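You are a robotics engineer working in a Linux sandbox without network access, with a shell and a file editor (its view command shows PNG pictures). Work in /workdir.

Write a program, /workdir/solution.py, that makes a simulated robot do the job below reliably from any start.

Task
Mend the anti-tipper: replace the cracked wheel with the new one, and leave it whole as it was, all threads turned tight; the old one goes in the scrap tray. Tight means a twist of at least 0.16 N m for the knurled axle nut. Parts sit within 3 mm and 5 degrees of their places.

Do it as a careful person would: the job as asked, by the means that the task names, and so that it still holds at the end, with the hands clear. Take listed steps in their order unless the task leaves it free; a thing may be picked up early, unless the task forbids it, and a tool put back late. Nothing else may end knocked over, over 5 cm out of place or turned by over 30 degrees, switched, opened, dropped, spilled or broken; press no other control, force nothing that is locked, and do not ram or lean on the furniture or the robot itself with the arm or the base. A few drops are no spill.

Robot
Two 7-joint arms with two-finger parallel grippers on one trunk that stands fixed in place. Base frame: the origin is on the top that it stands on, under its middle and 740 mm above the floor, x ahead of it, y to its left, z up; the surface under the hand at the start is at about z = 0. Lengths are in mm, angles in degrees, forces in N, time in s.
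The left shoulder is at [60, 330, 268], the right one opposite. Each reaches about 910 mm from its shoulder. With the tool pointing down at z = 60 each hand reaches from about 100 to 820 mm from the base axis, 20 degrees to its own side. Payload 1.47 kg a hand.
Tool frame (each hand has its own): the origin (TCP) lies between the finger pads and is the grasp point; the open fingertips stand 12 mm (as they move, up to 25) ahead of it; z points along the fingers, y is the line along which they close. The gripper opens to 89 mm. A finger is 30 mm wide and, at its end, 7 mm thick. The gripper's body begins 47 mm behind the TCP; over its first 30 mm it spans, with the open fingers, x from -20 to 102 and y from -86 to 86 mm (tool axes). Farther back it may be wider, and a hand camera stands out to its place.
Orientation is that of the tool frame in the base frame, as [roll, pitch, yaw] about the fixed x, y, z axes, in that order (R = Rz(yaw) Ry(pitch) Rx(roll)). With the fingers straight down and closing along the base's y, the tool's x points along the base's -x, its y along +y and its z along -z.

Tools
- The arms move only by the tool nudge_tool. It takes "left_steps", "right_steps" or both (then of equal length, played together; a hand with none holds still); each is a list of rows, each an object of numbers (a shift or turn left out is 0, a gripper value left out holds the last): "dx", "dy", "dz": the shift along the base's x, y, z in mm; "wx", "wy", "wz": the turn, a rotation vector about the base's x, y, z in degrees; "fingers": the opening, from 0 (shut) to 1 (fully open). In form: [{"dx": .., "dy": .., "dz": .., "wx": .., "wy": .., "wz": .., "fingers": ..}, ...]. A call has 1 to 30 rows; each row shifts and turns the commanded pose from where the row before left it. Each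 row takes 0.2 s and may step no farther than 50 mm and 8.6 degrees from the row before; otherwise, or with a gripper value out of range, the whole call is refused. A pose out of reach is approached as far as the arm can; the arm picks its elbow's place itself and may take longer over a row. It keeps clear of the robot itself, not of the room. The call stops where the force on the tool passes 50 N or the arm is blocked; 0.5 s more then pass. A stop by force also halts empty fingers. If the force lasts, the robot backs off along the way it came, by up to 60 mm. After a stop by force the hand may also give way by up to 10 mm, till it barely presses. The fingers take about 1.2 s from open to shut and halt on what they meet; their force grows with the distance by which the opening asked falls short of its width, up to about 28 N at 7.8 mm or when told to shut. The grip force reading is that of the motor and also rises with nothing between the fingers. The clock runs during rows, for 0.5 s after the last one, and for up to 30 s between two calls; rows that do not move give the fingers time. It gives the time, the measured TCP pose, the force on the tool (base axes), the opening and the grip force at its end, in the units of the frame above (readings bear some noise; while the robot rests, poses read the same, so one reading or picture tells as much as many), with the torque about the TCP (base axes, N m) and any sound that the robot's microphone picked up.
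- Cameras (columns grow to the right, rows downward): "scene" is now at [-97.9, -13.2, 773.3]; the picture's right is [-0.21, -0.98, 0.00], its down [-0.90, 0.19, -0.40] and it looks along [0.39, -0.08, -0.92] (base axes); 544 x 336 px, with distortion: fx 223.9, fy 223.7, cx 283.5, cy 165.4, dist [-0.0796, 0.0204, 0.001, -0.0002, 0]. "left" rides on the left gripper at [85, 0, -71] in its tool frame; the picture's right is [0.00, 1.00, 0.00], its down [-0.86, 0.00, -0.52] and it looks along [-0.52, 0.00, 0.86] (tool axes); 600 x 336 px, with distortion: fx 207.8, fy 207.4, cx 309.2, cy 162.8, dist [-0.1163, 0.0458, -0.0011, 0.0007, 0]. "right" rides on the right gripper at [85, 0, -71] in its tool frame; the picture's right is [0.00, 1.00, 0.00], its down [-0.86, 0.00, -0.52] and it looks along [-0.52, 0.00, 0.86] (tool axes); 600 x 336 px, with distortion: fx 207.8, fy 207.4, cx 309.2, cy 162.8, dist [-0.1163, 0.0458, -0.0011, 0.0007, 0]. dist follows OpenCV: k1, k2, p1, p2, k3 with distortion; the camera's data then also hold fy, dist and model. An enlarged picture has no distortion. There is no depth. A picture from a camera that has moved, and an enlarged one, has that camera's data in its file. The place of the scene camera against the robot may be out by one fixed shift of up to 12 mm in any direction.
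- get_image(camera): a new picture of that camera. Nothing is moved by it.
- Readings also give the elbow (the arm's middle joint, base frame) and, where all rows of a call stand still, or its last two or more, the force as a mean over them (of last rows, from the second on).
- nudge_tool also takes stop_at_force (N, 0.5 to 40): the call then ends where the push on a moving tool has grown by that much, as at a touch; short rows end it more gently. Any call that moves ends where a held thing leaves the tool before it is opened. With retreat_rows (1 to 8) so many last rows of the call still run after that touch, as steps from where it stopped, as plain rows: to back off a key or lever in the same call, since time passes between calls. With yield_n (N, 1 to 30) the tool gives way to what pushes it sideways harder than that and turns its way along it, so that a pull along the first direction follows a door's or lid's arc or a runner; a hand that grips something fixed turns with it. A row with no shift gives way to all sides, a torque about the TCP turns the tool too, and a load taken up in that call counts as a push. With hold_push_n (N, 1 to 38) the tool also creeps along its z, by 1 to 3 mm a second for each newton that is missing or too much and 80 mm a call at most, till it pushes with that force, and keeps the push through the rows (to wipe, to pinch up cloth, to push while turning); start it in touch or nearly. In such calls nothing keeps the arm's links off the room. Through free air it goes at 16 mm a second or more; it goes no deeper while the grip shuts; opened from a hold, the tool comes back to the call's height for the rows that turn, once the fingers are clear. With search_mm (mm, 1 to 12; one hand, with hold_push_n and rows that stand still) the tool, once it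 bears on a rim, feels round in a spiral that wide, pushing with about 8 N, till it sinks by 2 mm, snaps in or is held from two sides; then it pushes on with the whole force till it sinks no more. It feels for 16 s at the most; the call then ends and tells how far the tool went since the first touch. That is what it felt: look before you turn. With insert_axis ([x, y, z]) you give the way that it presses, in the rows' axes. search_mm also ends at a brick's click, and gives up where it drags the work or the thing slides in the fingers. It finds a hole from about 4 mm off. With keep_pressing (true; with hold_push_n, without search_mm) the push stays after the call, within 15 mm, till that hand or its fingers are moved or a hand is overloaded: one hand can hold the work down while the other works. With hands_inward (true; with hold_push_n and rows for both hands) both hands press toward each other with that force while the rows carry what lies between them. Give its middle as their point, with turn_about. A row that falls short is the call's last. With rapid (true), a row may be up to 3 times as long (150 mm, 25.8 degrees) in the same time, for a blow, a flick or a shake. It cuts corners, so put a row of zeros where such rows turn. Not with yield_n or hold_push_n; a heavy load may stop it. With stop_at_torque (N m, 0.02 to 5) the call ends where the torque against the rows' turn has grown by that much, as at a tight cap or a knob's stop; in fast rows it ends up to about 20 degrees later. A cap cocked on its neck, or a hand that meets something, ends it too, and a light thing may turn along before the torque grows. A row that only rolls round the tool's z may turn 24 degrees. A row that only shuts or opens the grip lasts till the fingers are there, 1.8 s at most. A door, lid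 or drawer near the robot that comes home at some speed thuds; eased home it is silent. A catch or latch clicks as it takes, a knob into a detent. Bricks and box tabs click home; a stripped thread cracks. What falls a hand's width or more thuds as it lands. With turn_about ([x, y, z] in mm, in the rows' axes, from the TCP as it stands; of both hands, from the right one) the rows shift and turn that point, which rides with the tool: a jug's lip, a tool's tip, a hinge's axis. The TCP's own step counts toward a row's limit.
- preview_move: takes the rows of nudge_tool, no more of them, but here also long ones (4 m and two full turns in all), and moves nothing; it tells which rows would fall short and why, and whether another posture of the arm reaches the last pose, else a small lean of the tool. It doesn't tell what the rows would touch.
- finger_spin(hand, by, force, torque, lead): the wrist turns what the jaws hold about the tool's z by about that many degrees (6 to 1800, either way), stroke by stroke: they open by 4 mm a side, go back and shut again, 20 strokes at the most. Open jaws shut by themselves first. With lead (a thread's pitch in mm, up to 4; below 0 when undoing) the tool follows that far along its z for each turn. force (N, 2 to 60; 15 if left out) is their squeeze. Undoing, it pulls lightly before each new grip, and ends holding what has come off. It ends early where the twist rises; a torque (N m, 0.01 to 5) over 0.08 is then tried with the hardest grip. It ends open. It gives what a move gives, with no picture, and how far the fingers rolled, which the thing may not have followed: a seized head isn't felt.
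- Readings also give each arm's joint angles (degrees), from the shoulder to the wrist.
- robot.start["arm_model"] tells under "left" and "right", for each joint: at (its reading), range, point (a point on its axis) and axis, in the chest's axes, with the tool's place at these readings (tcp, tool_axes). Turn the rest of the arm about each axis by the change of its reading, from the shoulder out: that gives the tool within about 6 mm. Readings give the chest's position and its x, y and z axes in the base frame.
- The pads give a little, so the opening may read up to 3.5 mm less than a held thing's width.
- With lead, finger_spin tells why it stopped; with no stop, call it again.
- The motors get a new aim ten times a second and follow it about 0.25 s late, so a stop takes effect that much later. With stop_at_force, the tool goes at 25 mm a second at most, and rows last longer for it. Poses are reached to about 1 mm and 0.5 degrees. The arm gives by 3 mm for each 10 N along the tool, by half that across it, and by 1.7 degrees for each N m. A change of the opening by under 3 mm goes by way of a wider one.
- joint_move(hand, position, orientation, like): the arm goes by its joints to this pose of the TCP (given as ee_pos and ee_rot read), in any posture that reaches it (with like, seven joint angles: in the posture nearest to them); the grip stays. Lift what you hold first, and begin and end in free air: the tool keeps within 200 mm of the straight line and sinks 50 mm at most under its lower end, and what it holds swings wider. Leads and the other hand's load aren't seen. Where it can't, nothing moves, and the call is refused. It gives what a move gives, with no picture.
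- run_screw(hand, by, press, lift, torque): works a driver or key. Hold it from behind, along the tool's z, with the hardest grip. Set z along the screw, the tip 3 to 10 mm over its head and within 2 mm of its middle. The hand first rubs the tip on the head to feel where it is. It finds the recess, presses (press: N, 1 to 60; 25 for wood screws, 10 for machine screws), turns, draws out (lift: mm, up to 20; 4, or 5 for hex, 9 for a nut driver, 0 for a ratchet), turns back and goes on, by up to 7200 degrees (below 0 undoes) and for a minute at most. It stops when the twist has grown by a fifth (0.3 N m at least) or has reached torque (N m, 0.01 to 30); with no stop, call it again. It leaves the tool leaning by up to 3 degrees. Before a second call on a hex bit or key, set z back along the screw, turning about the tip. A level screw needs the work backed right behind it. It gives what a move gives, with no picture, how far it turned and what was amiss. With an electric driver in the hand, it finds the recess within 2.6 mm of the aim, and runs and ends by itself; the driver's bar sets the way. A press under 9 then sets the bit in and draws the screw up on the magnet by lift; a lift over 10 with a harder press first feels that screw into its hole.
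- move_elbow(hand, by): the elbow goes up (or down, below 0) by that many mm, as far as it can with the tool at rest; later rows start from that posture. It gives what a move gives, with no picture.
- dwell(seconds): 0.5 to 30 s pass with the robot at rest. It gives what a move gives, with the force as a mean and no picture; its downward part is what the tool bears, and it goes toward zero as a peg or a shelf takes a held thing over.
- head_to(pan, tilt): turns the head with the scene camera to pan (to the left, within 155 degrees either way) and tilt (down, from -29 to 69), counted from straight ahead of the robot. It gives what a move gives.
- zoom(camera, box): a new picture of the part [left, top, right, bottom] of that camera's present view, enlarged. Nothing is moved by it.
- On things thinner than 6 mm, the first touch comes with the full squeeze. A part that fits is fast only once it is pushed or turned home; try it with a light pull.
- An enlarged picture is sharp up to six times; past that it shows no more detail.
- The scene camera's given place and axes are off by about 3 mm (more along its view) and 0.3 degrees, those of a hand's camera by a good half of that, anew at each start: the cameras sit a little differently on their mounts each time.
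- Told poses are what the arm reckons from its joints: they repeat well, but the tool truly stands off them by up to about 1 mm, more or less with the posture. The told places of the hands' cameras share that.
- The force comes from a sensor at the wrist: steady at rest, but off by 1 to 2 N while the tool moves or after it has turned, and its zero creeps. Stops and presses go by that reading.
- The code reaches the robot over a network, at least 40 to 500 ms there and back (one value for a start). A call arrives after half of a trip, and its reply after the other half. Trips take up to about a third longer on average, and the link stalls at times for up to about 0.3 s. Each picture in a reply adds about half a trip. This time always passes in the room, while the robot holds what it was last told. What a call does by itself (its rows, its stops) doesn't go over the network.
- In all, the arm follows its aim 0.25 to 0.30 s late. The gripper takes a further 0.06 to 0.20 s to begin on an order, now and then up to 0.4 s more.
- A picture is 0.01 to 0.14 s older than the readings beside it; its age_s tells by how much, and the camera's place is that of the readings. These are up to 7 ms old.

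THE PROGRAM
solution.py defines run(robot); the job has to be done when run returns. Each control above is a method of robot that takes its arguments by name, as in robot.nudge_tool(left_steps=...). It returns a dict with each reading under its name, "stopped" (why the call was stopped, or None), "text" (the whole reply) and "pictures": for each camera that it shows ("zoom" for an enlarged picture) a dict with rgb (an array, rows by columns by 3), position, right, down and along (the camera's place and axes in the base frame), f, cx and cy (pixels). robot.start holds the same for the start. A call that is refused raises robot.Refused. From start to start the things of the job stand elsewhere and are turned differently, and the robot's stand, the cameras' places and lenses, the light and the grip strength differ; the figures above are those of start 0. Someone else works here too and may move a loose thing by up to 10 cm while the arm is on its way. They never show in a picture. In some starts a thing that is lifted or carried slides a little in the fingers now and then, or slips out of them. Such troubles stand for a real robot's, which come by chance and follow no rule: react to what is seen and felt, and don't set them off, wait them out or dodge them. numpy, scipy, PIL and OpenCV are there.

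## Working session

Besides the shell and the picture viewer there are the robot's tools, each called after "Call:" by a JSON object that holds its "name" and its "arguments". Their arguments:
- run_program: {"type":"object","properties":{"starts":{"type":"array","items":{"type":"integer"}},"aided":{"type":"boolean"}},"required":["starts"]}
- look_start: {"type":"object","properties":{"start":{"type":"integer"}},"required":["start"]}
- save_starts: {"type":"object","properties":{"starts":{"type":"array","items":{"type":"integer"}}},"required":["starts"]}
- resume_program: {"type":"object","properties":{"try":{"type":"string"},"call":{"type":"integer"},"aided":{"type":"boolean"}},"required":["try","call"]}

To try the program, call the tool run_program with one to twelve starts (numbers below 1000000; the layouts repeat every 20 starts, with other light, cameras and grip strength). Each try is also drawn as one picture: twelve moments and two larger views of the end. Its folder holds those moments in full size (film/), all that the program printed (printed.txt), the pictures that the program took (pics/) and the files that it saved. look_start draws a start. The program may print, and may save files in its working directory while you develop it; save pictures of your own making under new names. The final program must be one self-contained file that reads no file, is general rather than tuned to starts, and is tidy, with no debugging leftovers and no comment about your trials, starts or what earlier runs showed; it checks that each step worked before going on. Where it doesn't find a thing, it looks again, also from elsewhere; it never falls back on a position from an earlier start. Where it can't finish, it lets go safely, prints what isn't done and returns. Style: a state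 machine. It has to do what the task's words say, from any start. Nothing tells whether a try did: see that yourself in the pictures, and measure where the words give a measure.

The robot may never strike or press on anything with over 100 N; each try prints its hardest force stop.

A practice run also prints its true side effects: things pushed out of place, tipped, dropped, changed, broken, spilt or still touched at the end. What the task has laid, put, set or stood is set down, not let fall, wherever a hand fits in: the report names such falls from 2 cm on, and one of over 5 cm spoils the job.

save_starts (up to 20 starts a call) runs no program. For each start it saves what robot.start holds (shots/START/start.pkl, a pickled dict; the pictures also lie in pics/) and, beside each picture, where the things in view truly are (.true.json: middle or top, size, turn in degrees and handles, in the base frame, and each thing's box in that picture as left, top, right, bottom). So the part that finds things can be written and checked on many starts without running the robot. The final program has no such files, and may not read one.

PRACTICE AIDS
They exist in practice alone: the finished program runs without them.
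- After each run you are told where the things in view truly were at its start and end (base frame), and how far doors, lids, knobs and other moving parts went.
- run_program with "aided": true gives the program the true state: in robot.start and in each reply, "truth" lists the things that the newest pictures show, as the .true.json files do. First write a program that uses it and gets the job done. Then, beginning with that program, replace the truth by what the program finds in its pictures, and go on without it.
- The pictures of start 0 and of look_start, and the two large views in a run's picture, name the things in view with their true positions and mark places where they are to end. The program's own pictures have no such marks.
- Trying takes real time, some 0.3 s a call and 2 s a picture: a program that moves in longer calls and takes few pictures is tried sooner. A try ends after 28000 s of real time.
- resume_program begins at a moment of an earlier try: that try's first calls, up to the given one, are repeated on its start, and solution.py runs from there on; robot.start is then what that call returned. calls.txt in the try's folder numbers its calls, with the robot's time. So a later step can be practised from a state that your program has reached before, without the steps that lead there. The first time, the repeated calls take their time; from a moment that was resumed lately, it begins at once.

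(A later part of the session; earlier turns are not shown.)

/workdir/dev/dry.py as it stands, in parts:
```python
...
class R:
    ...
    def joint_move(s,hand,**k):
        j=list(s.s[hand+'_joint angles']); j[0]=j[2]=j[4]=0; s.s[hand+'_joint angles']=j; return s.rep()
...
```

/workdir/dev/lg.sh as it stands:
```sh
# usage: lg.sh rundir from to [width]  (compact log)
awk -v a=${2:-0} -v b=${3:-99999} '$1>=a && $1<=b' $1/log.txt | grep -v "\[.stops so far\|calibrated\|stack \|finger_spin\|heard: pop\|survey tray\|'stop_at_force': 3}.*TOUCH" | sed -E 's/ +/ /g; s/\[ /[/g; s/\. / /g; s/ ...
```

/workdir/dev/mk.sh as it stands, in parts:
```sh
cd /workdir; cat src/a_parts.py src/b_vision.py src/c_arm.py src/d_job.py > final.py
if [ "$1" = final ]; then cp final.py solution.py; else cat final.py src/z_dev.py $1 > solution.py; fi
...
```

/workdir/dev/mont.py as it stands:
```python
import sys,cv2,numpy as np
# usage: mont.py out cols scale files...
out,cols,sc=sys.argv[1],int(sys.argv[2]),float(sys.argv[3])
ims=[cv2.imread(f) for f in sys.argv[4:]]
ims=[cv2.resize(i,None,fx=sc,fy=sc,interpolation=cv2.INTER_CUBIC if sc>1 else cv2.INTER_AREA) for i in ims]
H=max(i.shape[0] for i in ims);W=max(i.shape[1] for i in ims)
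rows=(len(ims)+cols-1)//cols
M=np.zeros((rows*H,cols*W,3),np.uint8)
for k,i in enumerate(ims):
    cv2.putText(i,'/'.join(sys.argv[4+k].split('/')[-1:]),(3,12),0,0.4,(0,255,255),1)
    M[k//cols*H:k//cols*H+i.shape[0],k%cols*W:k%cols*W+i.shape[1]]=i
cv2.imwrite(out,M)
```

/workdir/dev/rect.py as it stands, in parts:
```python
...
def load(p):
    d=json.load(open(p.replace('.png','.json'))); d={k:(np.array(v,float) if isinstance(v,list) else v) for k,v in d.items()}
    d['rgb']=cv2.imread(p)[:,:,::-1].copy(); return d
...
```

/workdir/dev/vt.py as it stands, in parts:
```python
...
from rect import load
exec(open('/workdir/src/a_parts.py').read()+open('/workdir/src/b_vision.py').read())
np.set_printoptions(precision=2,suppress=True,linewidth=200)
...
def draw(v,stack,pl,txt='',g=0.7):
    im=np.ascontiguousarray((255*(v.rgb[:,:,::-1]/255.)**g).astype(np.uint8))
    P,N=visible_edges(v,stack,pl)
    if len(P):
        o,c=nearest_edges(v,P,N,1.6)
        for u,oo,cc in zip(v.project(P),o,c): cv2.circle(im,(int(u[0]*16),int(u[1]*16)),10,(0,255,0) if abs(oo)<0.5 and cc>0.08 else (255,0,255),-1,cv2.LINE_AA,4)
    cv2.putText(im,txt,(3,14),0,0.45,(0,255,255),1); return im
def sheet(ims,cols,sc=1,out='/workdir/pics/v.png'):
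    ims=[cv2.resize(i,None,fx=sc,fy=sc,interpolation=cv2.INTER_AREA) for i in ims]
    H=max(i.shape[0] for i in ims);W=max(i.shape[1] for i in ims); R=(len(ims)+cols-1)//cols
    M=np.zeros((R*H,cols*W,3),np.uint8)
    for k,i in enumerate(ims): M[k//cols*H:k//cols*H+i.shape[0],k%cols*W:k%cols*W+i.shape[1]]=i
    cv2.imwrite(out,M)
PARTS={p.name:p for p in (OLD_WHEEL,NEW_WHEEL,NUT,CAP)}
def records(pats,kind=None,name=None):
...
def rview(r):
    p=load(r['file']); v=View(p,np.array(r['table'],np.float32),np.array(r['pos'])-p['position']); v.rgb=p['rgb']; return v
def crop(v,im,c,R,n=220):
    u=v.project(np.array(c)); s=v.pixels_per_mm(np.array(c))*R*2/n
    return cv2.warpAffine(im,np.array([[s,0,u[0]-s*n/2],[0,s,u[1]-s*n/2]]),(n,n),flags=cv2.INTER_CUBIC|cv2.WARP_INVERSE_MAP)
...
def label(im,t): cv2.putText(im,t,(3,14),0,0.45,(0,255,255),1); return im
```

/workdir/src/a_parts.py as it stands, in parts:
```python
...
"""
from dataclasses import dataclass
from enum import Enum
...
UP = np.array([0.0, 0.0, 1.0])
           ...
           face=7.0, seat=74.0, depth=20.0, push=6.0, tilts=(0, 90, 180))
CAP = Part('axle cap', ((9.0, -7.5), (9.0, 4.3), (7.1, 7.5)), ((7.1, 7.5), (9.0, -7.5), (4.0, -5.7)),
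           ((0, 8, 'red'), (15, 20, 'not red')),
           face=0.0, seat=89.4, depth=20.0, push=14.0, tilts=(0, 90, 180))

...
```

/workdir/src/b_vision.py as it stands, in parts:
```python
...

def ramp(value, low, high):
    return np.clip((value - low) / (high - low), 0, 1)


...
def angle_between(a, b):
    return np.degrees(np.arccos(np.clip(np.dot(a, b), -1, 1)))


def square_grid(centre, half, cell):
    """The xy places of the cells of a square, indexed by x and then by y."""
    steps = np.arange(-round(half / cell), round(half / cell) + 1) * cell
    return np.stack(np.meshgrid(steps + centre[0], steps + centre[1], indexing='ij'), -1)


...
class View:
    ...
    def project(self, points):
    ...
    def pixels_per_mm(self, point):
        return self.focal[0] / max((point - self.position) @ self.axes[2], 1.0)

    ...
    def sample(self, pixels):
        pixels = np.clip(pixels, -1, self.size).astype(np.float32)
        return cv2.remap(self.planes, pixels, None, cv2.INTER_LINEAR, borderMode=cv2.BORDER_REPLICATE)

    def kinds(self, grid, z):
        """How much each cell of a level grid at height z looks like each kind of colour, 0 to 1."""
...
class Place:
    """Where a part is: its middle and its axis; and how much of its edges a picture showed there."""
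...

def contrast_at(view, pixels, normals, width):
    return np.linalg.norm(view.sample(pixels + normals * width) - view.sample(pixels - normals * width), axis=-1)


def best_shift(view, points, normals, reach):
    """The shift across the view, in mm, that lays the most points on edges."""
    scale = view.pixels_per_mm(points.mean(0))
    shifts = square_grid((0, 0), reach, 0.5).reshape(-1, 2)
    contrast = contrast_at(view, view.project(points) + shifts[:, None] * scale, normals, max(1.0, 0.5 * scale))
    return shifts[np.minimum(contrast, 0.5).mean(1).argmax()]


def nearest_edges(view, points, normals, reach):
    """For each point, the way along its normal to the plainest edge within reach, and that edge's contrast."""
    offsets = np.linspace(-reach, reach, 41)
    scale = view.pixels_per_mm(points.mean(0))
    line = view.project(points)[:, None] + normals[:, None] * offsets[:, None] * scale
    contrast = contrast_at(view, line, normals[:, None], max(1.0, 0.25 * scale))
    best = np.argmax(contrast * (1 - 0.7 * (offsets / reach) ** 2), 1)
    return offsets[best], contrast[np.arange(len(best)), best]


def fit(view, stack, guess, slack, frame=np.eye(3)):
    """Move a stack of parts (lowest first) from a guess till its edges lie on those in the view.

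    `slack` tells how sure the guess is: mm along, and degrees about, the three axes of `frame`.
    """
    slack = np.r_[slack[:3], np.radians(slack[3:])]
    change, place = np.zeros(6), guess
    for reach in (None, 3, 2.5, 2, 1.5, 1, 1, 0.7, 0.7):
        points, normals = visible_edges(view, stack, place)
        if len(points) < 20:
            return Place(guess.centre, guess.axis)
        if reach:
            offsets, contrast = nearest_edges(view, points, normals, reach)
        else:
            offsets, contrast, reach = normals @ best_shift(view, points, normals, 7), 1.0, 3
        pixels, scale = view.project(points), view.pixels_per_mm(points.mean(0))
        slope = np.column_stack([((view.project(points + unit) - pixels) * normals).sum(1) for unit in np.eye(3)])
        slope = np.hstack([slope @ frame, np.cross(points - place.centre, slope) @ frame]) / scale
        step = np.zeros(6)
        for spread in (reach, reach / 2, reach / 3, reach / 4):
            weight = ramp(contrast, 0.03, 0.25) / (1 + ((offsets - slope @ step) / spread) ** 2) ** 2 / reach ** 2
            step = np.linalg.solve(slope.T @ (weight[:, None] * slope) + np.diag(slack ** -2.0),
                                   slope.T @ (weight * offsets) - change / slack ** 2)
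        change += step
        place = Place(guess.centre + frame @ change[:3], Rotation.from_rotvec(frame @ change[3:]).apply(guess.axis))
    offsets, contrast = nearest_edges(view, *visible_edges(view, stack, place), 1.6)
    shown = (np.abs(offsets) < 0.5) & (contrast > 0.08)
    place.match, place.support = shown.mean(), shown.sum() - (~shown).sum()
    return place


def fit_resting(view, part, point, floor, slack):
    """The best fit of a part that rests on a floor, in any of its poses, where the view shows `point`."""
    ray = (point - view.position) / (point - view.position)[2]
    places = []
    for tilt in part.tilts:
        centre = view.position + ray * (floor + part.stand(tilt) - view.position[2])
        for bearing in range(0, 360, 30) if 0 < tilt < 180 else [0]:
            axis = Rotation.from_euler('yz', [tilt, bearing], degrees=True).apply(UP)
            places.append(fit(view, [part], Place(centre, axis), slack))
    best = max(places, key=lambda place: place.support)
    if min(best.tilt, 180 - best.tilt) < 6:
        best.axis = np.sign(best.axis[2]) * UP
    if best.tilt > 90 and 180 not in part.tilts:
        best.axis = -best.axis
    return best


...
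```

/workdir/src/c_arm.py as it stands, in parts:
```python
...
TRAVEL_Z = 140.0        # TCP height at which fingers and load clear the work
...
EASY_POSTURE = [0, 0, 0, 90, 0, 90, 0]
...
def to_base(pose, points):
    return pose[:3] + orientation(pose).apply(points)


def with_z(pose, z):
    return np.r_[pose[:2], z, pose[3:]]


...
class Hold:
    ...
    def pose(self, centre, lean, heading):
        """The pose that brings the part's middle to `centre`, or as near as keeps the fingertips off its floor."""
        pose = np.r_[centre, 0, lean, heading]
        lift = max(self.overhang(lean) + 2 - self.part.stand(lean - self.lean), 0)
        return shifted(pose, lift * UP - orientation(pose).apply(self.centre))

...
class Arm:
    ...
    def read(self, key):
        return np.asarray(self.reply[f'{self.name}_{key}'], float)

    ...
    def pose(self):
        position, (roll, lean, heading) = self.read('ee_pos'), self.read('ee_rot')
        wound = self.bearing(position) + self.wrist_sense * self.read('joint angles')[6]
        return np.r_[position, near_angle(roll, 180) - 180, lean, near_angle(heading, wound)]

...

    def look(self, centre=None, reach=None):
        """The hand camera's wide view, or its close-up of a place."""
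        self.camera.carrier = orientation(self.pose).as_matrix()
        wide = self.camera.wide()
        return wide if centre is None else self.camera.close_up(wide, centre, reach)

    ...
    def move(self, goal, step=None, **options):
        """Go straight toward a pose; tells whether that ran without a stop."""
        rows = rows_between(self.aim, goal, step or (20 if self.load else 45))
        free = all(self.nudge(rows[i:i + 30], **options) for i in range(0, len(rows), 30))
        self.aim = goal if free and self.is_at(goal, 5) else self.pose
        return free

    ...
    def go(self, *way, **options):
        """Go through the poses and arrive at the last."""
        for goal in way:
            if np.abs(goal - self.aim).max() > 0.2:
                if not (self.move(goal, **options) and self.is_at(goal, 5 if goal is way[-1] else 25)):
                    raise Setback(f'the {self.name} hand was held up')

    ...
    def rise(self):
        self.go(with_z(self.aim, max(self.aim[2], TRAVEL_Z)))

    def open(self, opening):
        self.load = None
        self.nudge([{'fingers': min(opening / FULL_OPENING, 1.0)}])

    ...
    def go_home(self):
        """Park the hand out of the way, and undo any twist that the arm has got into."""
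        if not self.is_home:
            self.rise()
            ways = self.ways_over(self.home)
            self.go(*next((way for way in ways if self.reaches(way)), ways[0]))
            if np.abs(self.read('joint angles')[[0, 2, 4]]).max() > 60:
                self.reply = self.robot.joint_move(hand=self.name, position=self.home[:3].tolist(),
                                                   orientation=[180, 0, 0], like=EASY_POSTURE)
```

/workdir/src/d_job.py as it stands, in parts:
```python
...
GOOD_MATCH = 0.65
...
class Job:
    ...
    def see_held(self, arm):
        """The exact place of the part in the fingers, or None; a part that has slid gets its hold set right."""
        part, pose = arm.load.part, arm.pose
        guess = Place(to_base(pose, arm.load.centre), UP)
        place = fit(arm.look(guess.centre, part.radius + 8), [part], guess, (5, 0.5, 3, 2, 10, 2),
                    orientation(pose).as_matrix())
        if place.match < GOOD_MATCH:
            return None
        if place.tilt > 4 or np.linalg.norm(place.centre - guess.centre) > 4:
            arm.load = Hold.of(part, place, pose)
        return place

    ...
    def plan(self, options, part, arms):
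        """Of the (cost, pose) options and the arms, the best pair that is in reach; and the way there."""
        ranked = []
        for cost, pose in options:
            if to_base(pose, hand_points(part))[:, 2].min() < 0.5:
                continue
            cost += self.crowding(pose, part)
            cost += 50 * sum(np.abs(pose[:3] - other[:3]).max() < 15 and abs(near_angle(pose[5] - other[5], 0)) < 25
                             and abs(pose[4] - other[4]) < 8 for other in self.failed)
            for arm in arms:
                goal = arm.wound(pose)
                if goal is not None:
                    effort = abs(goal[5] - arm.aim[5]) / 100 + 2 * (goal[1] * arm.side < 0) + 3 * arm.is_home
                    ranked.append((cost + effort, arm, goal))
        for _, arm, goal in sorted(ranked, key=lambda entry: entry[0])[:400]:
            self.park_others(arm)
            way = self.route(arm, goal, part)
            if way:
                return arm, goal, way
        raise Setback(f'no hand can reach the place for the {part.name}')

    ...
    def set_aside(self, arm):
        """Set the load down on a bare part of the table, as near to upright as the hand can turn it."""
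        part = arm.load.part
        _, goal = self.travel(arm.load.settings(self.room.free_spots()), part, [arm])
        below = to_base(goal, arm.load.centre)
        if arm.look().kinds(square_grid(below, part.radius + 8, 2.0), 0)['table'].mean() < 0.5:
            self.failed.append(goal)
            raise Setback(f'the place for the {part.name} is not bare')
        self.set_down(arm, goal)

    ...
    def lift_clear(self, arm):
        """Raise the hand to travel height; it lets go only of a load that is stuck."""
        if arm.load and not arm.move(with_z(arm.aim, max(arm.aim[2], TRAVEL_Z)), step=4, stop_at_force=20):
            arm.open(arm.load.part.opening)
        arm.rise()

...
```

View /workdir/pics/v.png

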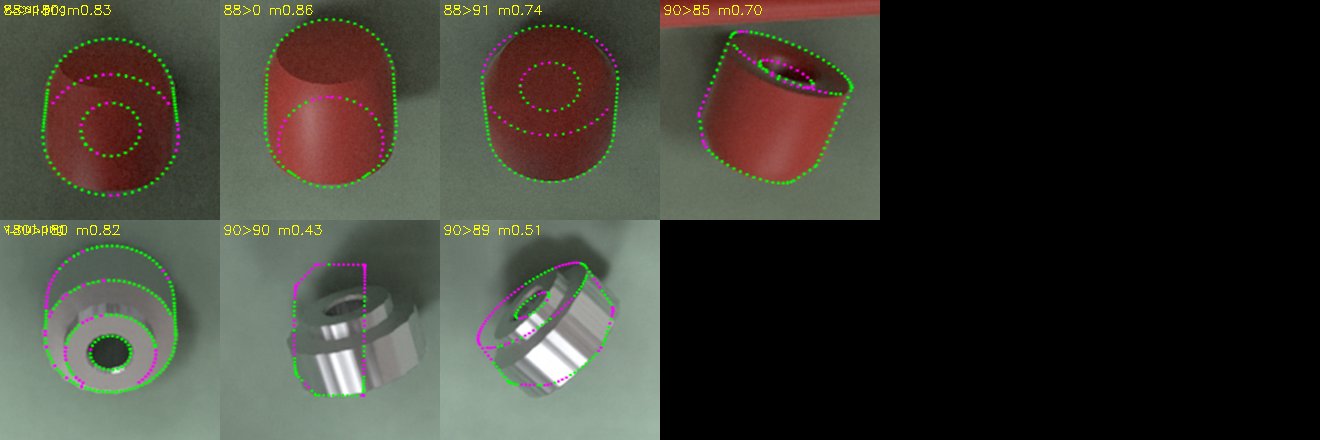

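```bash
cd /workdir; python3 - <<'E'
s=open('src/b_vision.py').read()
old=s[s.index("def contrast_at("):s.index("def fit(view")]
new='''def contrast_at(view, pixels, normals, width):
    """The contrast across edge points (first index), each taken together with its neighbours."""
    across = normals[:, None] * width
    return np.linalg.norm(cv2.blur(view.sample(pixels + across) - view.sample(pixels - across), (1, 5)), axis=-1)


def best_shift(view, points, normals, reach):
    """The shift across the view, in mm, that lays the most points on edges."""
    scale = view.pixels_per_mm(points.mean(0))
    shifts = square_grid((0, 0), reach, 0.6).reshape(-1, 2)
    contrast = contrast_at(view, view.project(points)[:, None] + shifts * scale, normals, max(1.0, 0.5 * scale))
    return shifts[np.minimum(contrast, CLIP).mean(0).argmax()]


def nearest_edges(view, points, normals, reach):
    """For each point, the way along its normal to the plainest edge within reach, and that edge's contrast."""
    offsets = np.linspace(-reach, reach, 41)
    scale = view.pixels_per_mm(points.mean(0))
    line = view.project(points)[:, None] + normals[:, None] * offsets[:, None] * scale
    contrast = contrast_at(view, line, normals, max(1.0, 0.3 * scale))
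    best = np.argmax(contrast * (1 - 0.7 * (offsets / reach) ** 2), 1)
    return offsets[best], contrast[np.arange(len(best)), best]


'''
s=s.replace(old,new).replace("best_shift(view, points, normals, 7)","best_shift(view, points, normals, REACH)").replace("(contrast > 0.08)","(contrast > THR)")
s=s.replace("range(0, 360, 30) if","range(0, 360, BSTEP) if")
s=s.replace("def ramp(","CLIP, REACH, THR, BSTEP = 0.3, 10, 0.06, 20\n\n\ndef ramp(",1)
open('src/b_vision.py','w').write(s)
E
cat > /tmp/cls.py <<'E'
exec(open('/workdir/dev/vt.py').read())
import random; random.seed(2)
name=sys.argv[1]; pats='027* 026*'
for a in sys.argv[2:]: exec(a)
R=[r for r in records(pats,'rest',name) if r['true'] and np.linalg.norm(np.array(r['point'])[:2]-r['true']['centre'][:2])<25]
G={}
for r in R: G.setdefault((r['file'].split('/')[3],tuple(r['true']['centre']),r['true']['tilt']),[]).append(r)
ims=[]; t0=time.time(); n=0
_fit=fit; ALL=[]
def fit(*a):
    p=_fit(*a); ALL.append(p); return p
for k,L in G.items():
    for r in random.sample(L,min(3 if abs(k[2]-90)>30 else 6,len(L))):
        v=rview(r); P=PARTS[name]; n+=1; ALL.clear()
        p=fit_resting(v,P,np.array(r['point']),r['floor'],(8,8,0.5,5,5,20))
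        e=p.centre-r['true']['centre']
        second=max(q.support for q in ALL if angle_between(q.axis,p.axis)>40)
        bad=abs(p.tilt-r['true']['tilt'])>20 or np.linalg.norm(e)>3.5
        print('%s%d>%d m%.2f +%d'%('**' if bad else '',r['true']['tilt'],p.tilt,p.match,p.support-second),end='; ')
        if bad or p.match<0.7 or p.support-second<20: ims.append(label(crop(v,draw(v,[P],p),p.centre,P.radius*1.7),'%d>%d m%.2f'%(r['true']['tilt'],p.tilt,p.match)))
print((time.time()-t0)/n)
sheet(ims[:24] or [np.zeros((9,9,3),np.uint8)],6,out='/workdir/pics/v_%s.png'%name[-3:])
E
sed -i 's/cc>0.08/cc>THR/' dev/vt.py
python3 /tmp/cls.py 'axle cap' & python3 /tmp/cls.py 'axle nut' > /tmp/o2; wait; cat /tmp/o2; python3 dev/mont.py pics/v.png 1 1 pics/v_cap.png pics/v_nut.png
```

```text
0>0 m0.84 +16; 0>0 m0.76 +38; 0>0 m0.84 +12; 90>85 m0.83 +40; 90>87 m0.82 +36; 90>85 m0.81 +40; 90>82 m0.95 +74; 90>89 m0.78 +30; 90>85 m0.74 +16; 180>180 m1.00 +54; 180>180 m0.98 +41; 180>180 m0.99 +50; 0>0 m0.94 +73; 0>0 m0.98 +46; 0>0 m0.98 +49; 0>0 m0.83 +25; 0>0 m0.73 +19; 0>0 m0.79 +31; 180>180 m0.94 +36; 180>180 m1.00 +60; 180>180 m1.00 +52; 0>0 m0.94 +31; 0>0 m0.79 +36; 0>0 m0.92 +22; 88>81 m0.73 +25; 88>83 m0.67 +11; 88>88 m0.83 +7; 88>83 m0.94 +24; 88>84 m0.84 +42; 88>90 m0.93 +22; 88>89 m0.80 +14; 88>90 m1.00 +25; **88>0 m0.87 +4; 0>0 m0.97 +38; 0>0 m0.92 +66; 0>0 m0.98 +48; 0>0 m0.94 +28; 0>0 m0.97 +38; 0>0 m0.90 +62; 90>92 m1.00 +31; 90>91 m0.99 +26; 90>84 m0.75 +18; 180>180 m0.98 +47; 180>180 m0.98 +42; 180>180 m0.99 +42; 0.8200187842051189
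0>0 m0.91 +72; 0>0 m0.90 +106; 0>0 m0.93 +74; 90>89 m0.83 +98; 90>89 m0.86 +140; 90>90 m0.80 +14; 0>0 m0.88 +70; 0>0 m0.88 +66; 0>0 m0.89 +111; 180>180 m0.90 +109; 180>180 m0.81 +59; 180>180 m0.89 +94; 90>89 m0.81 +120; 90>90 m0.75 +91; 90>89 m0.84 +97; **90>86 m0.65 +3; 0>0 m0.94 +121; 0>0 m0.86 +58; 0>0 m0.85 +64; 0>0 m0.91 +98; 0>0 m0.93 +86; 0>0 m0.92 +111; 180>180 m0.85 +78; 180>180 m0.90 +102; 180>180 m0.91 +98; 180>180 m0.87 +75; 180>180 m0.83 +89; 180>180 m0.82 +66; 90>90 m0.86 +72; 90>91 m0.98 +100; 90>90 m0.91 +89; 1.1743212207671134
```

View /workdir/pics/v.png

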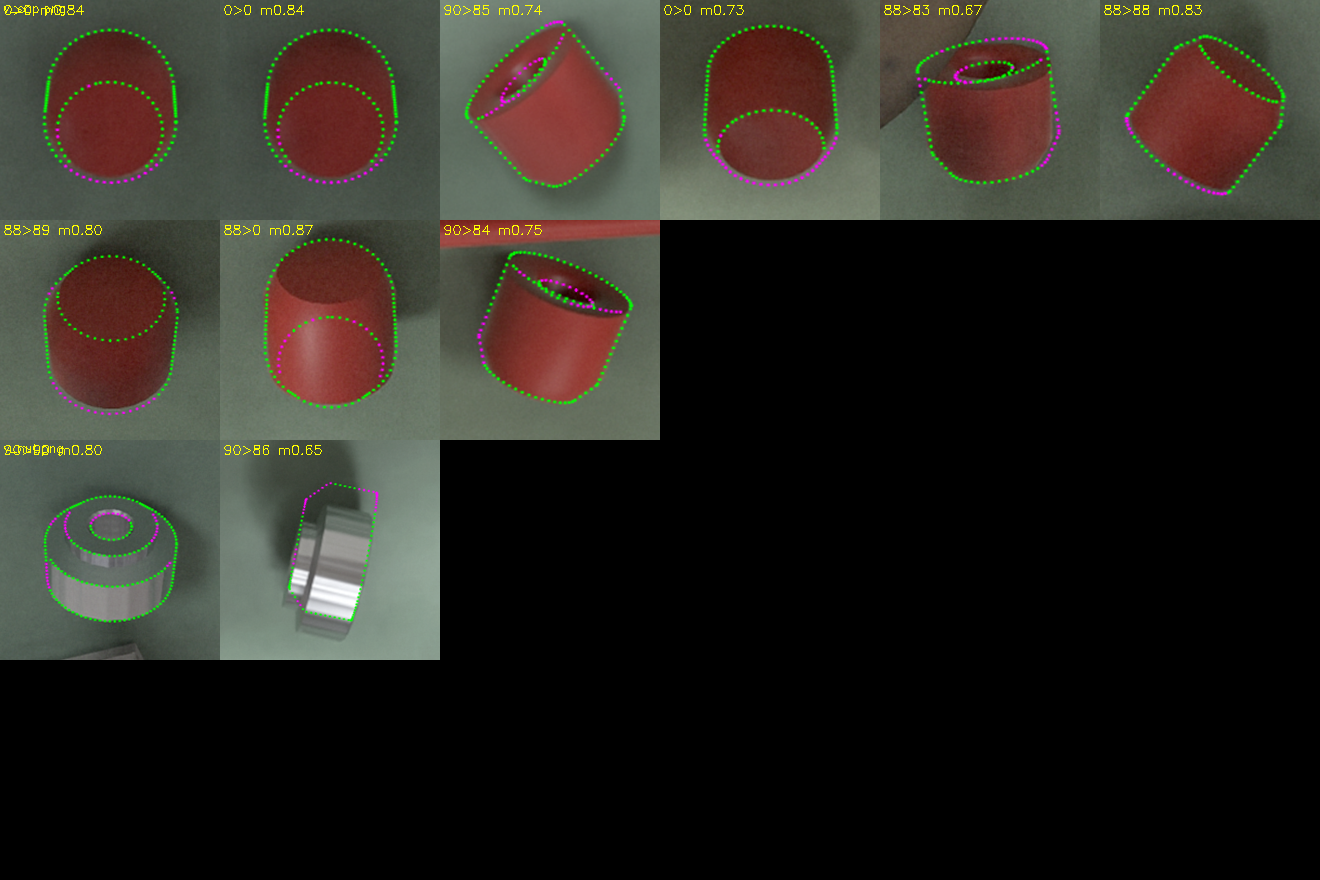

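```bash
cd /workdir; python3 - <<'E'
s=open('src/b_vision.py').read()
old=s[s.index("def nearest_edges("):s.index("def fit(view")]
new='''def nearest_edges(view, points, normals, reach):
    """For each point, the way along its normal to the plainest edge within reach, and how that edge stands out."""
    offsets = np.linspace(-max(reach, 1.6), max(reach, 1.6), 61)
    scale = view.pixels_per_mm(points.mean(0))
    line = view.project(points)[:, None] + normals[:, None] * offsets[:, None] * scale
    contrast = contrast_at(view, line, normals, max(1.0, 0.3 * scale))
    best = np.argmax(contrast * (1 - 0.7 * (offsets / reach) ** 2) * (np.abs(offsets) <= reach), 1)
    return offsets[best], contrast[np.arange(len(best)), best] - np.percentile(contrast, 30, axis=1)


'''
s=s.replace(old,new).replace("0.3, 10, 0.06, 20","0.3, 10, 0.045, 20")
open('src/b_vision.py','w').write(s)
s=open('src/a_parts.py').read()
s=s.replace("((9.0, -7.5), (9.0, 4.3), (7.1, 7.5)), ((7.1, 7.5), (9.0, -7.5), (4.0, -5.7))","((8.9, -7.2), (8.9, 3.6), (7.1, 7.2)), ((7.1, 7.2), (8.9, -7.2), (4.0, -5.4))")
open('src/a_parts.py','w').write(s)
E
python3 /tmp/cls.py 'axle cap' & python3 /tmp/cls.py 'axle nut' > /tmp/o2; wait; cat /tmp/o2; python3 dev/mont.py pics/v.png 1 1 pics/v_cap.png pics/v_nut.png
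```

```text
0>0 m0.94 +39; 0>0 m0.98 +50; 0>0 m0.98 +57; 90>88 m0.83 +30; 90>88 m0.85 +37; 90>89 m0.83 +31; 90>89 m0.86 +40; 90>89 m0.92 +47; 90>88 m0.83 +31; 180>180 m1.00 +47; 180>180 m0.91 +29; 180>180 m1.00 +46; 0>0 m1.00 +53; 0>0 m0.95 +45; 0>0 m0.95 +50; 0>0 m0.98 +53; 0>0 m0.95 +39; 0>0 m0.98 +43; 180>180 m0.93 +35; 180>180 m1.00 +46; 180>180 m1.00 +46; 0>0 m0.97 +49; 0>0 m1.00 +58; 0>0 m0.97 +50; 88>87 m0.70 +14; 88>84 m0.71 +6; 88>88 m1.00 +35; 88>86 m0.87 +29; 88>87 m0.89 +39; 88>88 m1.00 +41; 88>87 m0.98 +37; 88>88 m1.00 +39; 88>88 m1.00 +39; 0>0 m0.95 +51; 0>0 m1.00 +69; 0>0 m0.95 +52; 0>0 m0.95 +33; 0>0 m0.96 +49; 0>0 m1.00 +62; 90>90 m1.00 +37; 90>88 m0.96 +15; 90>89 m0.90 +46; 180>180 m0.99 +44; 180>180 m0.94 +49; 180>180 m0.98 +38; 0.9033609496222602
0>0 m0.90 +74; 0>0 m0.89 +101; 0>0 m0.92 +79; 90>89 m0.84 +100; 90>89 m0.86 +157; 90>90 m0.79 +16; 0>0 m0.88 +53; 0>0 m0.86 +43; 0>0 m0.88 +114; 180>180 m0.90 +111; 180>180 m0.80 +53; 180>180 m0.89 +106; 90>89 m0.81 +136; 90>89 m0.73 +87; 90>89 m0.83 +123; **90>89 m0.62 +10; 0>0 m0.92 +125; 0>0 m0.86 +64; 0>0 m0.85 +66; 0>0 m0.91 +99; 0>0 m0.93 +99; 0>0 m0.91 +132; 180>180 m0.84 +84; 180>180 m0.90 +108; 180>180 m0.92 +100; 180>180 m0.86 +88; 180>180 m0.85 +101; 180>180 m0.82 +74; 90>90 m0.80 +82; 90>91 m0.98 +102; 90>90 m0.90 +89; 1.368434513768842
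```

View /workdir/pics/v.png

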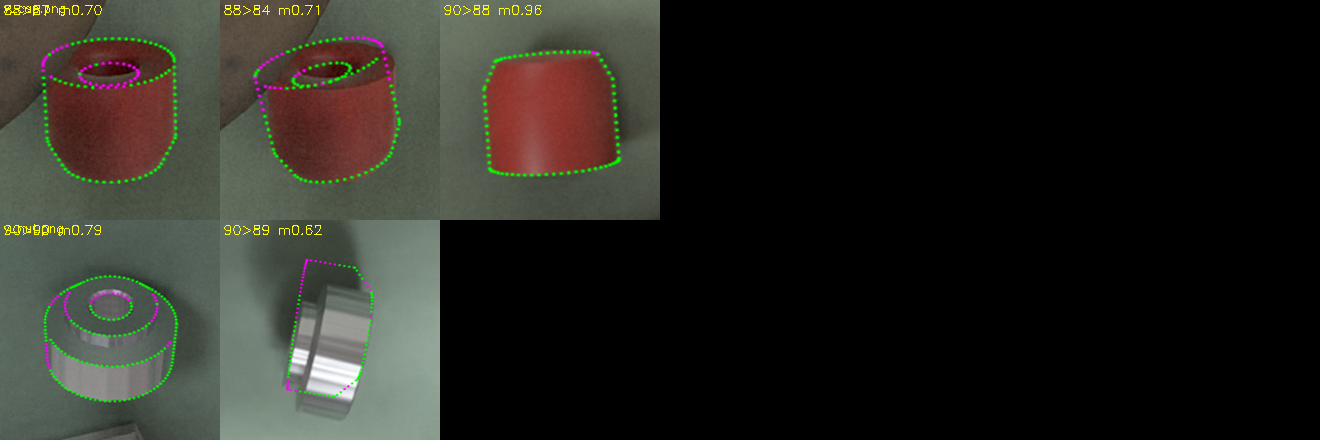

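```bash
cd /workdir; cat > /tmp/refit.py <<'E'
exec(open('/workdir/dev/vt.py').read())
import random; random.seed(1)
R=records(sys.argv[1],'fit')
G={}
for r in R:
    if not r['true'] or 'slack' not in r: continue
    k=(tuple(r['stack']),tuple(r['slack']))
    if r['slack'][0]==0.4 and abs(r['guess'][2]-r['true']['centre'][2])>6: k+=('far',)
    G.setdefault(k,[]).append(r)
for k,L in G.items():
    E=[];M=[];T=[]
    for r in random.sample(L,min(len(L),25)):
        v=rview(r); p=fit(v,[PARTS[n] for n in r['stack']],Place(np.array(r['guess']),np.array(r['gaxis'])),r['slack'],np.array(r['frame']))
        E.append(p.centre-r['true']['centre']); M.append(p.match); T.append(p.tilt)
    E=np.array(E); M=np.array(M)
    print(k,len(L),'\n   err',E.mean(0),E.std(0),'tilt max %.1f'%max(T),'match',np.sort(M)[[0,len(M)//4,len(M)//2,-1]])
    if 'far' in k: print('   ',[(round(e[2]),round(m,2)) for e,m in zip(E,M) if abs(e[2])>2])
E
python3 /tmp/refit.py '023* 027* 026* 025*'
```

```text
(('cracked wheel', 'axle nut', 'axle cap'), (8, 8, 4, 0.3, 0.3, 0.1)) 24 
   err [-0.1  -0.59  0.95] [1.29 1.24 2.59] tilt max 0.3 match [0.84 0.9  0.92 0.97]
(('axle cap',), (0.4, 0.4, 8, 2, 2, 0.1)) 4 
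   err [-0.5  -0.37 -0.27] [0.38 0.31 0.22] tilt max 0.6 match [0.93 0.97 0.99 0.99]
(('axle cap',), (5, 0.5, 3, 2, 10, 2)) 9 
   err [-1.22 -2.05 -1.44] [0.75 0.85 0.82] tilt max 2.0 match [0.76 0.8  0.95 1.  ]
(('axle nut',), (0.4, 0.4, 8, 2, 2, 0.1)) 9 
   err [ 0.1  -0.4  -0.53] [0.7  0.15 0.31] tilt max 1.2 match [0.8  0.85 0.87 0.94]
(('axle nut',), (0.4, 0.4, 8, 2, 2, 0.1), 'far') 12 
   err [ 0.09 -0.45  4.6 ] [0.63 0.17 7.64] tilt max 1.2 match [0.16 0.31 0.83 0.93]
    [(10, np.float64(0.31)), (19, np.float64(0.24)), (11, np.float64(0.3)), (19, np.float64(0.16))]
(('axle nut',), (5, 0.5, 3, 2, 10, 2)) 4 
   err [ 0.37 -0.18 -0.21] [0.53 0.25 0.09] tilt max 2.3 match [0.87 0.91 0.93 0.93]
```

```bash
cd /workdir; sh dev/lg.sh runs/027_start10 0 99999 150 | head -110
```

```text
 0 0.0 > find_work
 1 1.2 head_to right {'pan': 0, 'tilt': 67} [395.8, -503.8, 305.3] [179.9, -0.1, -179.8] op 88.8 []
 10 11.9 plan cap left [145 -100 140 0 0 -90.] pv 3 clear -4
 15 22.3 plan cap left [145 -100 140 0 0 60.] pv 1 clear 37
 22 33.2 plan cap right [145 -100 140 0 0 -75.] pv 2 clear -6
 27 37.5 plan cap right [145 -100 140 0 0 90.] pv 1 clear 36
 30 43.4 > take_off_cap
 36 48.5 plan cap right [206 -21 27.7 0 0 75] pv 2 clear 24
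 37 48.5 plan cap right [150.3 -100.5 109.4 0 0 0] pv 1 clear 23
 43 58.4 on axle cap [150 -100.5 88.5] tilt 0.3 b 21 m 0.91 ERR [0 -0.5 -0.5] true tilt 0
 45 62.6 grip right cap [0 0 20.] 0.0 op 18.1 q [-4 -97 68 162 71 103 12.] elbow [-229 -260 253.]
 47 65.2 > set_aside right
 48 65.2 plan cap right [206 -21 27.7 0 0 75] pv 1 clear 24
 54 79.3 > pick_up cap
 60 83.6 plan cap right [208 -23 27.7 0 0 75] pv 2 clear 23
 65 92.3 rest cap [205.3 -21.6 7.7] tilt 0.0 b 0 m 0.91 ERR [0.3 -0.6 -0.3] true tilt 0
 66 92.3 plan cap right [205.3 -21.6 27.7 0 0 75] pv 1 clear 25
 70 95.5 rest cap [205.4 -21.8 7.7] tilt 0.0 b 0 m 0.93 ERR [0.4 -0.8 -0.3] true tilt 0
 74 101.2 rest cap [205.5 -21.3 7.6] tilt 0.0 b 0 m 0.94 ERR [0.5 -0.3 -0.4] true tilt 0
 77 106.1 grip right cap [0 -0 20.] 0 op 18.1 q [-22 -78 90 148 84 79 -64.] elbow [-187 -176 331.]
 79 108.1 plan cap right [150.3 -100.5 109.4 0 0 60] pv 3 clear -4
 83 111.0 held cap [149.2 -102.1 116.8] tilt 0.7 b 66 m 0.88 ERR [-0.8 -2.1 -3.2] true tilt 0
 84 111.0 plan cap right [231.7 -57.2 54.7 0 -66 -60] pv 1 clear 22
 89 127.0 TOPPLED
 89 127.0 > pick_up cap
 93 136.6 joint_move right {} [299.7, -359.7, 350.4] [179.9, -0.2, 0.1] op 32.3 []
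 96 136.6 plan cap right [288.8 -105 29.8 0 12 180] pv 2 clear -3
 101 148.1 rest cap [286.6 -102.6 8.8] tilt 88.3 b 37 m 0.76 ERR [0.6 -0.6 -0.2] true tilt 90
 105 156.1 plan cap left [286.4 -102.8 29.5 0 12 -143] pv 2 clear -11
 110 163.8 rest cap [287.5 -101.3 7.7] tilt 0.0 b 0 m 0.79 ERR [1.5 0.7 -1.3] true tilt 90
 111 163.8 plan cap left [287.3 -101.3 29.8 0 12 -180] pv 1 clear -3
 115 168.0 rest cap [287.8 -102.5 8.8] tilt 87.1 b 42 m 0.72 ERR [1.8 -0.5 -0.2] true tilt 90
 116 168.0 plan cap left [287.6 -102.7 29.3 0 12 -137.8] pv 1 clear -17
 120 172.1 rest cap [286.5 -103 8.8] tilt 87.7 b -60 m 0.72 ERR [0.5 -1 -0.2] true tilt 90
 121 172.1 plan cap left [279.6 -90.9 26.3 0 -65 -60.3] pv 1 clear -11
 125 180.4 rest cap [286.4 -103.3 8.8] tilt 93.0 b 36 m 0.89 ERR [0.4 -1.3 -0.2] true tilt 90
 125 180.4 SETBACK the cap keeps moving
 125 180.4 > recover
 125 180.4 > pick_up cap
 131 187.1 plan cap right [288.8 -105 29.8 0 12 180] pv 2 clear -3
 136 198.1 rest cap [286.6 -102.5 8.8] tilt 88.3 b 37 m 0.78 ERR [0.6 -0.5 -0.2] true tilt 90
 140 206.1 plan cap left [286.4 -102.7 29.5 0 12 -143.3] pv 2 clear -11
 145 213.1 rest cap [287.8 -101.5 7.7] tilt 0.0 b 0 m 0.74 ERR [1.8 0.5 -1.3] true tilt 90
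 146 213.1 plan cap left [287.6 -101.5 29.8 0 12 -180] pv 1 clear -3
 150 217.2 rest cap [287.6 -102.8 8.7] tilt 86.6 b 41 m 0.76 ERR [1.6 -0.8 -0.3] true tilt 90
 151 217.2 plan cap left [287.4 -102.9 29.3 0 12 -138.8] pv 1 clear -14
 155 221.6 rest cap [287.3 -101.8 8.8] tilt 86.1 b 40 m 0.76 ERR [1.3 0.2 -0.2] true tilt 90
 159 227.1 rest cap [287.2 -101.6 7.7] tilt 0.0 b 0 m 0.77 ERR [1.2 0.4 -1.3] true tilt 90
 160 227.1 plan cap left [286.9 -101.6 29.7 0 12 -180] pv 2 clear -3
 165 233.4 rest cap [287.8 -102.7 8.7] tilt 86.2 b 40 m 0.77 ERR [1.8 -0.7 -0.3] true tilt 90
 165 233.4 SETBACK the cap keeps moving
 165 233.4 > recover
 165 233.4 > pick_up cap
 171 241.4 plan cap right [288.8 -105 29.8 0 12 180] pv 2 clear -3
 176 252.8 rest cap [286.6 -102.5 8.8] tilt 88.3 b 37 m 0.77 ERR [0.6 -0.5 -0.2] true tilt 90
 180 260.9 plan cap left [286.4 -102.6 29.5 0 12 -143.2] pv 2 clear -11
 185 268.8 rest cap [287.5 -101.7 8.8] tilt 86.4 b 39 m 0.73 ERR [1.5 0.3 -0.2] true tilt 90
 189 274.1 rest cap [287.1 -101.9 7.7] tilt 0.0 b 0 m 0.80 ERR [1.1 0.1 -1.3] true tilt 90
 190 274.1 plan cap left [286.9 -101.9 29.7 0 12 -180] pv 2 clear -3
 195 280.3 rest cap [287.8 -102.5 8.7] tilt 86.1 b 40 m 0.76 ERR [1.8 -0.5 -0.3] true tilt 90
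 196 280.3 plan cap left [287.6 -102.7 29.2 0 12 -139.8] pv 1 clear -14
 200 284.3 rest cap [287.7 -101.5 7.7] tilt 0.0 b 0 m 0.74 ERR [1.7 0.5 -1.3] true tilt 90
 201 284.3 plan cap left [287.4 -101.5 29.8 0 12 -180] pv 1 clear -3
 205 288.3 rest cap [287.7 -102.6 8.8] tilt 87.1 b 42 m 0.71 ERR [1.7 -0.6 -0.2] true tilt 90
 205 288.3 SETBACK the cap keeps moving
 205 288.3 > recover
 205 288.3 > pick_up cap
 211 296.2 plan cap right [288.8 -105 29.8 0 12 180] pv 2 clear -3
 216 307.4 rest cap [286.6 -102.5 8.8] tilt 88.4 b 37 m 0.75 ERR [0.6 -0.5 -0.2] true tilt 90
 220 315.3 plan cap left [286.4 -102.7 29.5 0 12 -143.4] pv 2 clear -11
 225 323.0 rest cap [287.7 -101.7 7.7] tilt 0.0 b 0 m 0.74 ERR [1.7 0.3 -1.3] true tilt 90
 226 323.0 plan cap left [287.4 -101.7 29.8 0 12 -180] pv 1 clear -3
 230 327.2 rest cap [287.9 -102.7 8.7] tilt 85.9 b 40 m 0.75 ERR [1.9 -0.7 -0.3] true tilt 90
 231 327.2 plan cap left [287.7 -102.8 29.2 0 12 -140.1] pv 1 clear -14
 235 331.2 rest cap [287.5 -101.6 7.7] tilt 0.0 b 0 m 0.73 ERR [1.5 0.4 -1.3] true tilt 90
 236 331.2 plan cap left [287.3 -101.6 29.8 0 12 -180] pv 1 clear -3
 240 335.4 rest cap [287.8 -102.7 8.7] tilt 86.0 b 40 m 0.76 ERR [1.8 -0.7 -0.3] true tilt 90
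 240 335.4 SETBACK the cap keeps moving
 240 335.4 GAVE UP
 240 335.4 > pick_up cap
 246 343.4 plan cap right [288.8 -105 29.8 0 12 180] pv 2 clear -3
 251 354.3 rest cap [286.7 -102.5 8.8] tilt 88.4 b 37 m 0.77 ERR [0.7 -0.5 -0.2] true tilt 90
 255 362.4 plan cap left [286.5 -102.6 29.6 0 12 -143] pv 2 clear -11
 260 369.4 rest cap [287.6 -101.7 7.7] tilt 0.0 b 0 m 0.74 ERR [1.6 0.3 -1.3] true tilt 90
 261 369.4 plan cap left [287.4 -101.7 29.8 0 12 -180] pv 1 clear -3
 265 373.4 rest cap [287.9 -102.6 8.7] tilt 86.9 b 41 m 0.76 ERR [1.9 -0.6 -0.3] true tilt 90
 266 373.4 plan cap left [287.2 -103.1 30.8 0 24 -138.5] pv 1 clear -14
 270 378.0 rest cap [288 -101.3 7.7] tilt 0.0 b 0 m 0.79 ERR [2 0.7 -1.3] true tilt 90
 271 378.0 plan cap left [287.8 -101.3 29.8 0 12 -180] pv 1 clear -3
 275 382.5 rest cap [287.8 -102.7 8.7] tilt 86.4 b 40 m 0.77 ERR [1.8 -0.7 -0.3] true tilt 90
 275 382.5 SETBACK the cap keeps moving
 275 382.5 > recover
 275 382.5 > pick_up cap
 281 391.4 plan cap right [288.8 -105 29.8 0 12 180] pv 2 clear -3
 286 402.6 rest cap [286.1 -102.7 8.7] tilt 85.7 b 39 m 0.76 ERR [0.1 -0.7 -0.3] true tilt 90
 287 402.6 plan cap right [280.6 -107.2 30 0 -45 39.4] pv 1 clear -9
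 291 411.9 rest cap [286.4 -103.6 8.8] tilt 92.2 b 36 m 0.91 ERR [0.4 -1.6 -0.2] true tilt 90
 295 417.3 rest cap [286.1 -102.9 8.8] tilt 93.2 b 37 m 0.85 ERR [0.1 -0.9 -0.2] true tilt 90
 298 421.8 grip right cap [-10.1 -0 20.1] 42 op 17.6 q [111 -35 -90 173 -158 39 126.] elbow [171 -469 507.]
 299 423.8 > set_aside right
 300 423.8 plan cap right [224 -37.3 31.2 0 35 90] pv 3 clear 14
 306 438.9 INVERTED
 306 438.9 > pick_up cap
 310 446.8 joint_move right {} [300.2, -359.4, 349.5] [179.9, 0.1, 0.1] op 32.8 []
 313 446.8 plan cap right [229 -56 27.7 0 0 90] pv 2 clear 6
 318 455.2 rest cap [224.1 -56.2 7.7] tilt 0.0 b 0 m 0.98 ERR [0.1 -2.2 -0.3] true tilt 180
 319 455.2 plan cap right [224.1 -56.2 27.7 0 0 90] pv 1 clear 3
 323 458.4 rest cap [224.2 -56.2 7.7] tilt 0.0 b 0 m 0.96 ERR [0.2 -2.2 -0.3] true tilt 180
 327 464.0 rest cap [224 -56.7 7.7] tilt 0.0 b 0 m 0.98 ERR [-0 -2.7 -0.3] true tilt 180
 330 468.7 grip right cap [0 -0 20.] 0 op 17.6 q [24 -3 36 160 5 22 -35.] elbow [73 -290 563.]
```

```bash
cd /workdir; python3 - <<'E'
def sub(f,*pairs):
    s=open(f).read()
    for a,b in pairs:
        assert s.count(a)==1,(f,a,s.count(a))
        s=s.replace(a,b)
    open(f,'w').write(s)
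sub('src/b_vision.py',("CLIP, REACH, THR, BSTEP = 0.3, 10, 0.045, 20\n\n\n",""),("contrast, CLIP)","contrast, 0.3)"),("normals, REACH)","normals, 10)"),("> THR)","> 0.045)"),("360, BSTEP)","360, 20)"))
sub('dev/vt.py',("cc>THR","cc>0.045"))
sub('src/a_parts.py',("seat=89.4","seat=88.8"),("from dataclasses","from contextlib import suppress\nfrom dataclasses"))
sub('src/c_arm.py',
("        self.go(with_z(self.aim, max(self.aim[2], TRAVEL_Z)))","        self.go(with_z(self.aim, max(self.aim[2], TRAVEL_Z)), step=5, stop_at_force=20)"),
("""                self.reply = self.robot.joint_move(hand=self.name, position=self.home[:3].tolist(),
                                                   orientation=[180, 0, 0], like=EASY_POSTURE)""",
"""                with suppress(self.robot.Refused):
                    self.reply = self.robot.joint_move(hand=self.name, position=self.home[:3].tolist(),
                                                       orientation=[180, 0, 0], like=EASY_POSTURE)"""),
("""    def look(self, centre""","""    def effort(self, pose):
        \"\"\"The cost of working in this pose: for turning the hand, folding the arm tightly, or leaving home.\"\"\"
        folded = max(300 - np.linalg.norm(pose[:2] - self.shoulder), 0)
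        return abs(pose[5] - self.aim[5]) / 100 + (folded / 35) ** 2 + 1.5 * (pose[1] * self.side < 0) + 3 * self.is_home

    def look(self, centre"""))
sub('src/d_job.py',
("""                    effort = abs(goal[5] - arm.aim[5]) / 100 + 2 * (goal[1] * arm.side < 0) + 3 * arm.is_home
                    ranked.append((cost + effort, arm, goal))""","""                    ranked.append((cost + arm.effort(goal), arm, goal))"""),
("""        guess = Place(to_base(pose, arm.load.centre), UP)
        place = fit(arm.look(guess.centre, part.radius + 8), [part], guess, (5, 0.5, 3, 2, 10, 2),
                    orientation(pose).as_matrix())
        if place.match < GOOD_MATCH:
            return None
        if place.tilt > 4 or np.linalg.norm(place.centre - guess.centre) > 4:""",
"""        centre, axes = to_base(pose, arm.load.centre), orientation(pose).as_matrix()
        view = arm.look(centre, part.radius + 8)
        swivels = Rotation.from_rotvec([side * tilt * axes[:, 1] for tilt in part.tilts for side in (1, -1)], True)
        place = max((fit(view, [part], Place(centre, axis), (5, 0.5, 3, 2, 10, 2), axes) for axis in swivels.apply(UP)),
                    key=lambda place: place.support)
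        if place.match < GOOD_MATCH:
            return None
        if place.tilt > 4 or np.linalg.norm(place.centre - centre) > 4:"""),
("        if arm.look().kinds(square_grid(below","        if goal[4] > -30 and arm.look().kinds(square_grid(below"),
("""        if arm.load and not arm.move(with_z(arm.aim, max(arm.aim[2], TRAVEL_Z)), step=4, stop_at_force=20):
            arm.open(arm.load.part.opening)
        arm.rise()""","""        if arm.load and not arm.move(with_z(arm.aim, max(arm.aim[2], TRAVEL_Z)), step=4, stop_at_force=20):
            arm.open(arm.load.part.opening)
        arm.rise()"""))
E
cat > dev/sub.py <<'E'
def sub(f,*pairs):
    s=open('/workdir/'+f).read()
    for a,b in pairs:
        assert s.count(a)==1,(f,a,s.count(a))
        s=s.replace(a,b)
    open('/workdir/'+f,'w').write(s)
E
sh dev/mk.sh; python3 dev/dry.py | tail -5
```

```text
1193 final.py
The anti-tipper is mended.
Wed Dec 23 08:21:43 2026    /tmp/prof

         5422265 function calls (5416261 primitive calls) in 41.196 seconds
```

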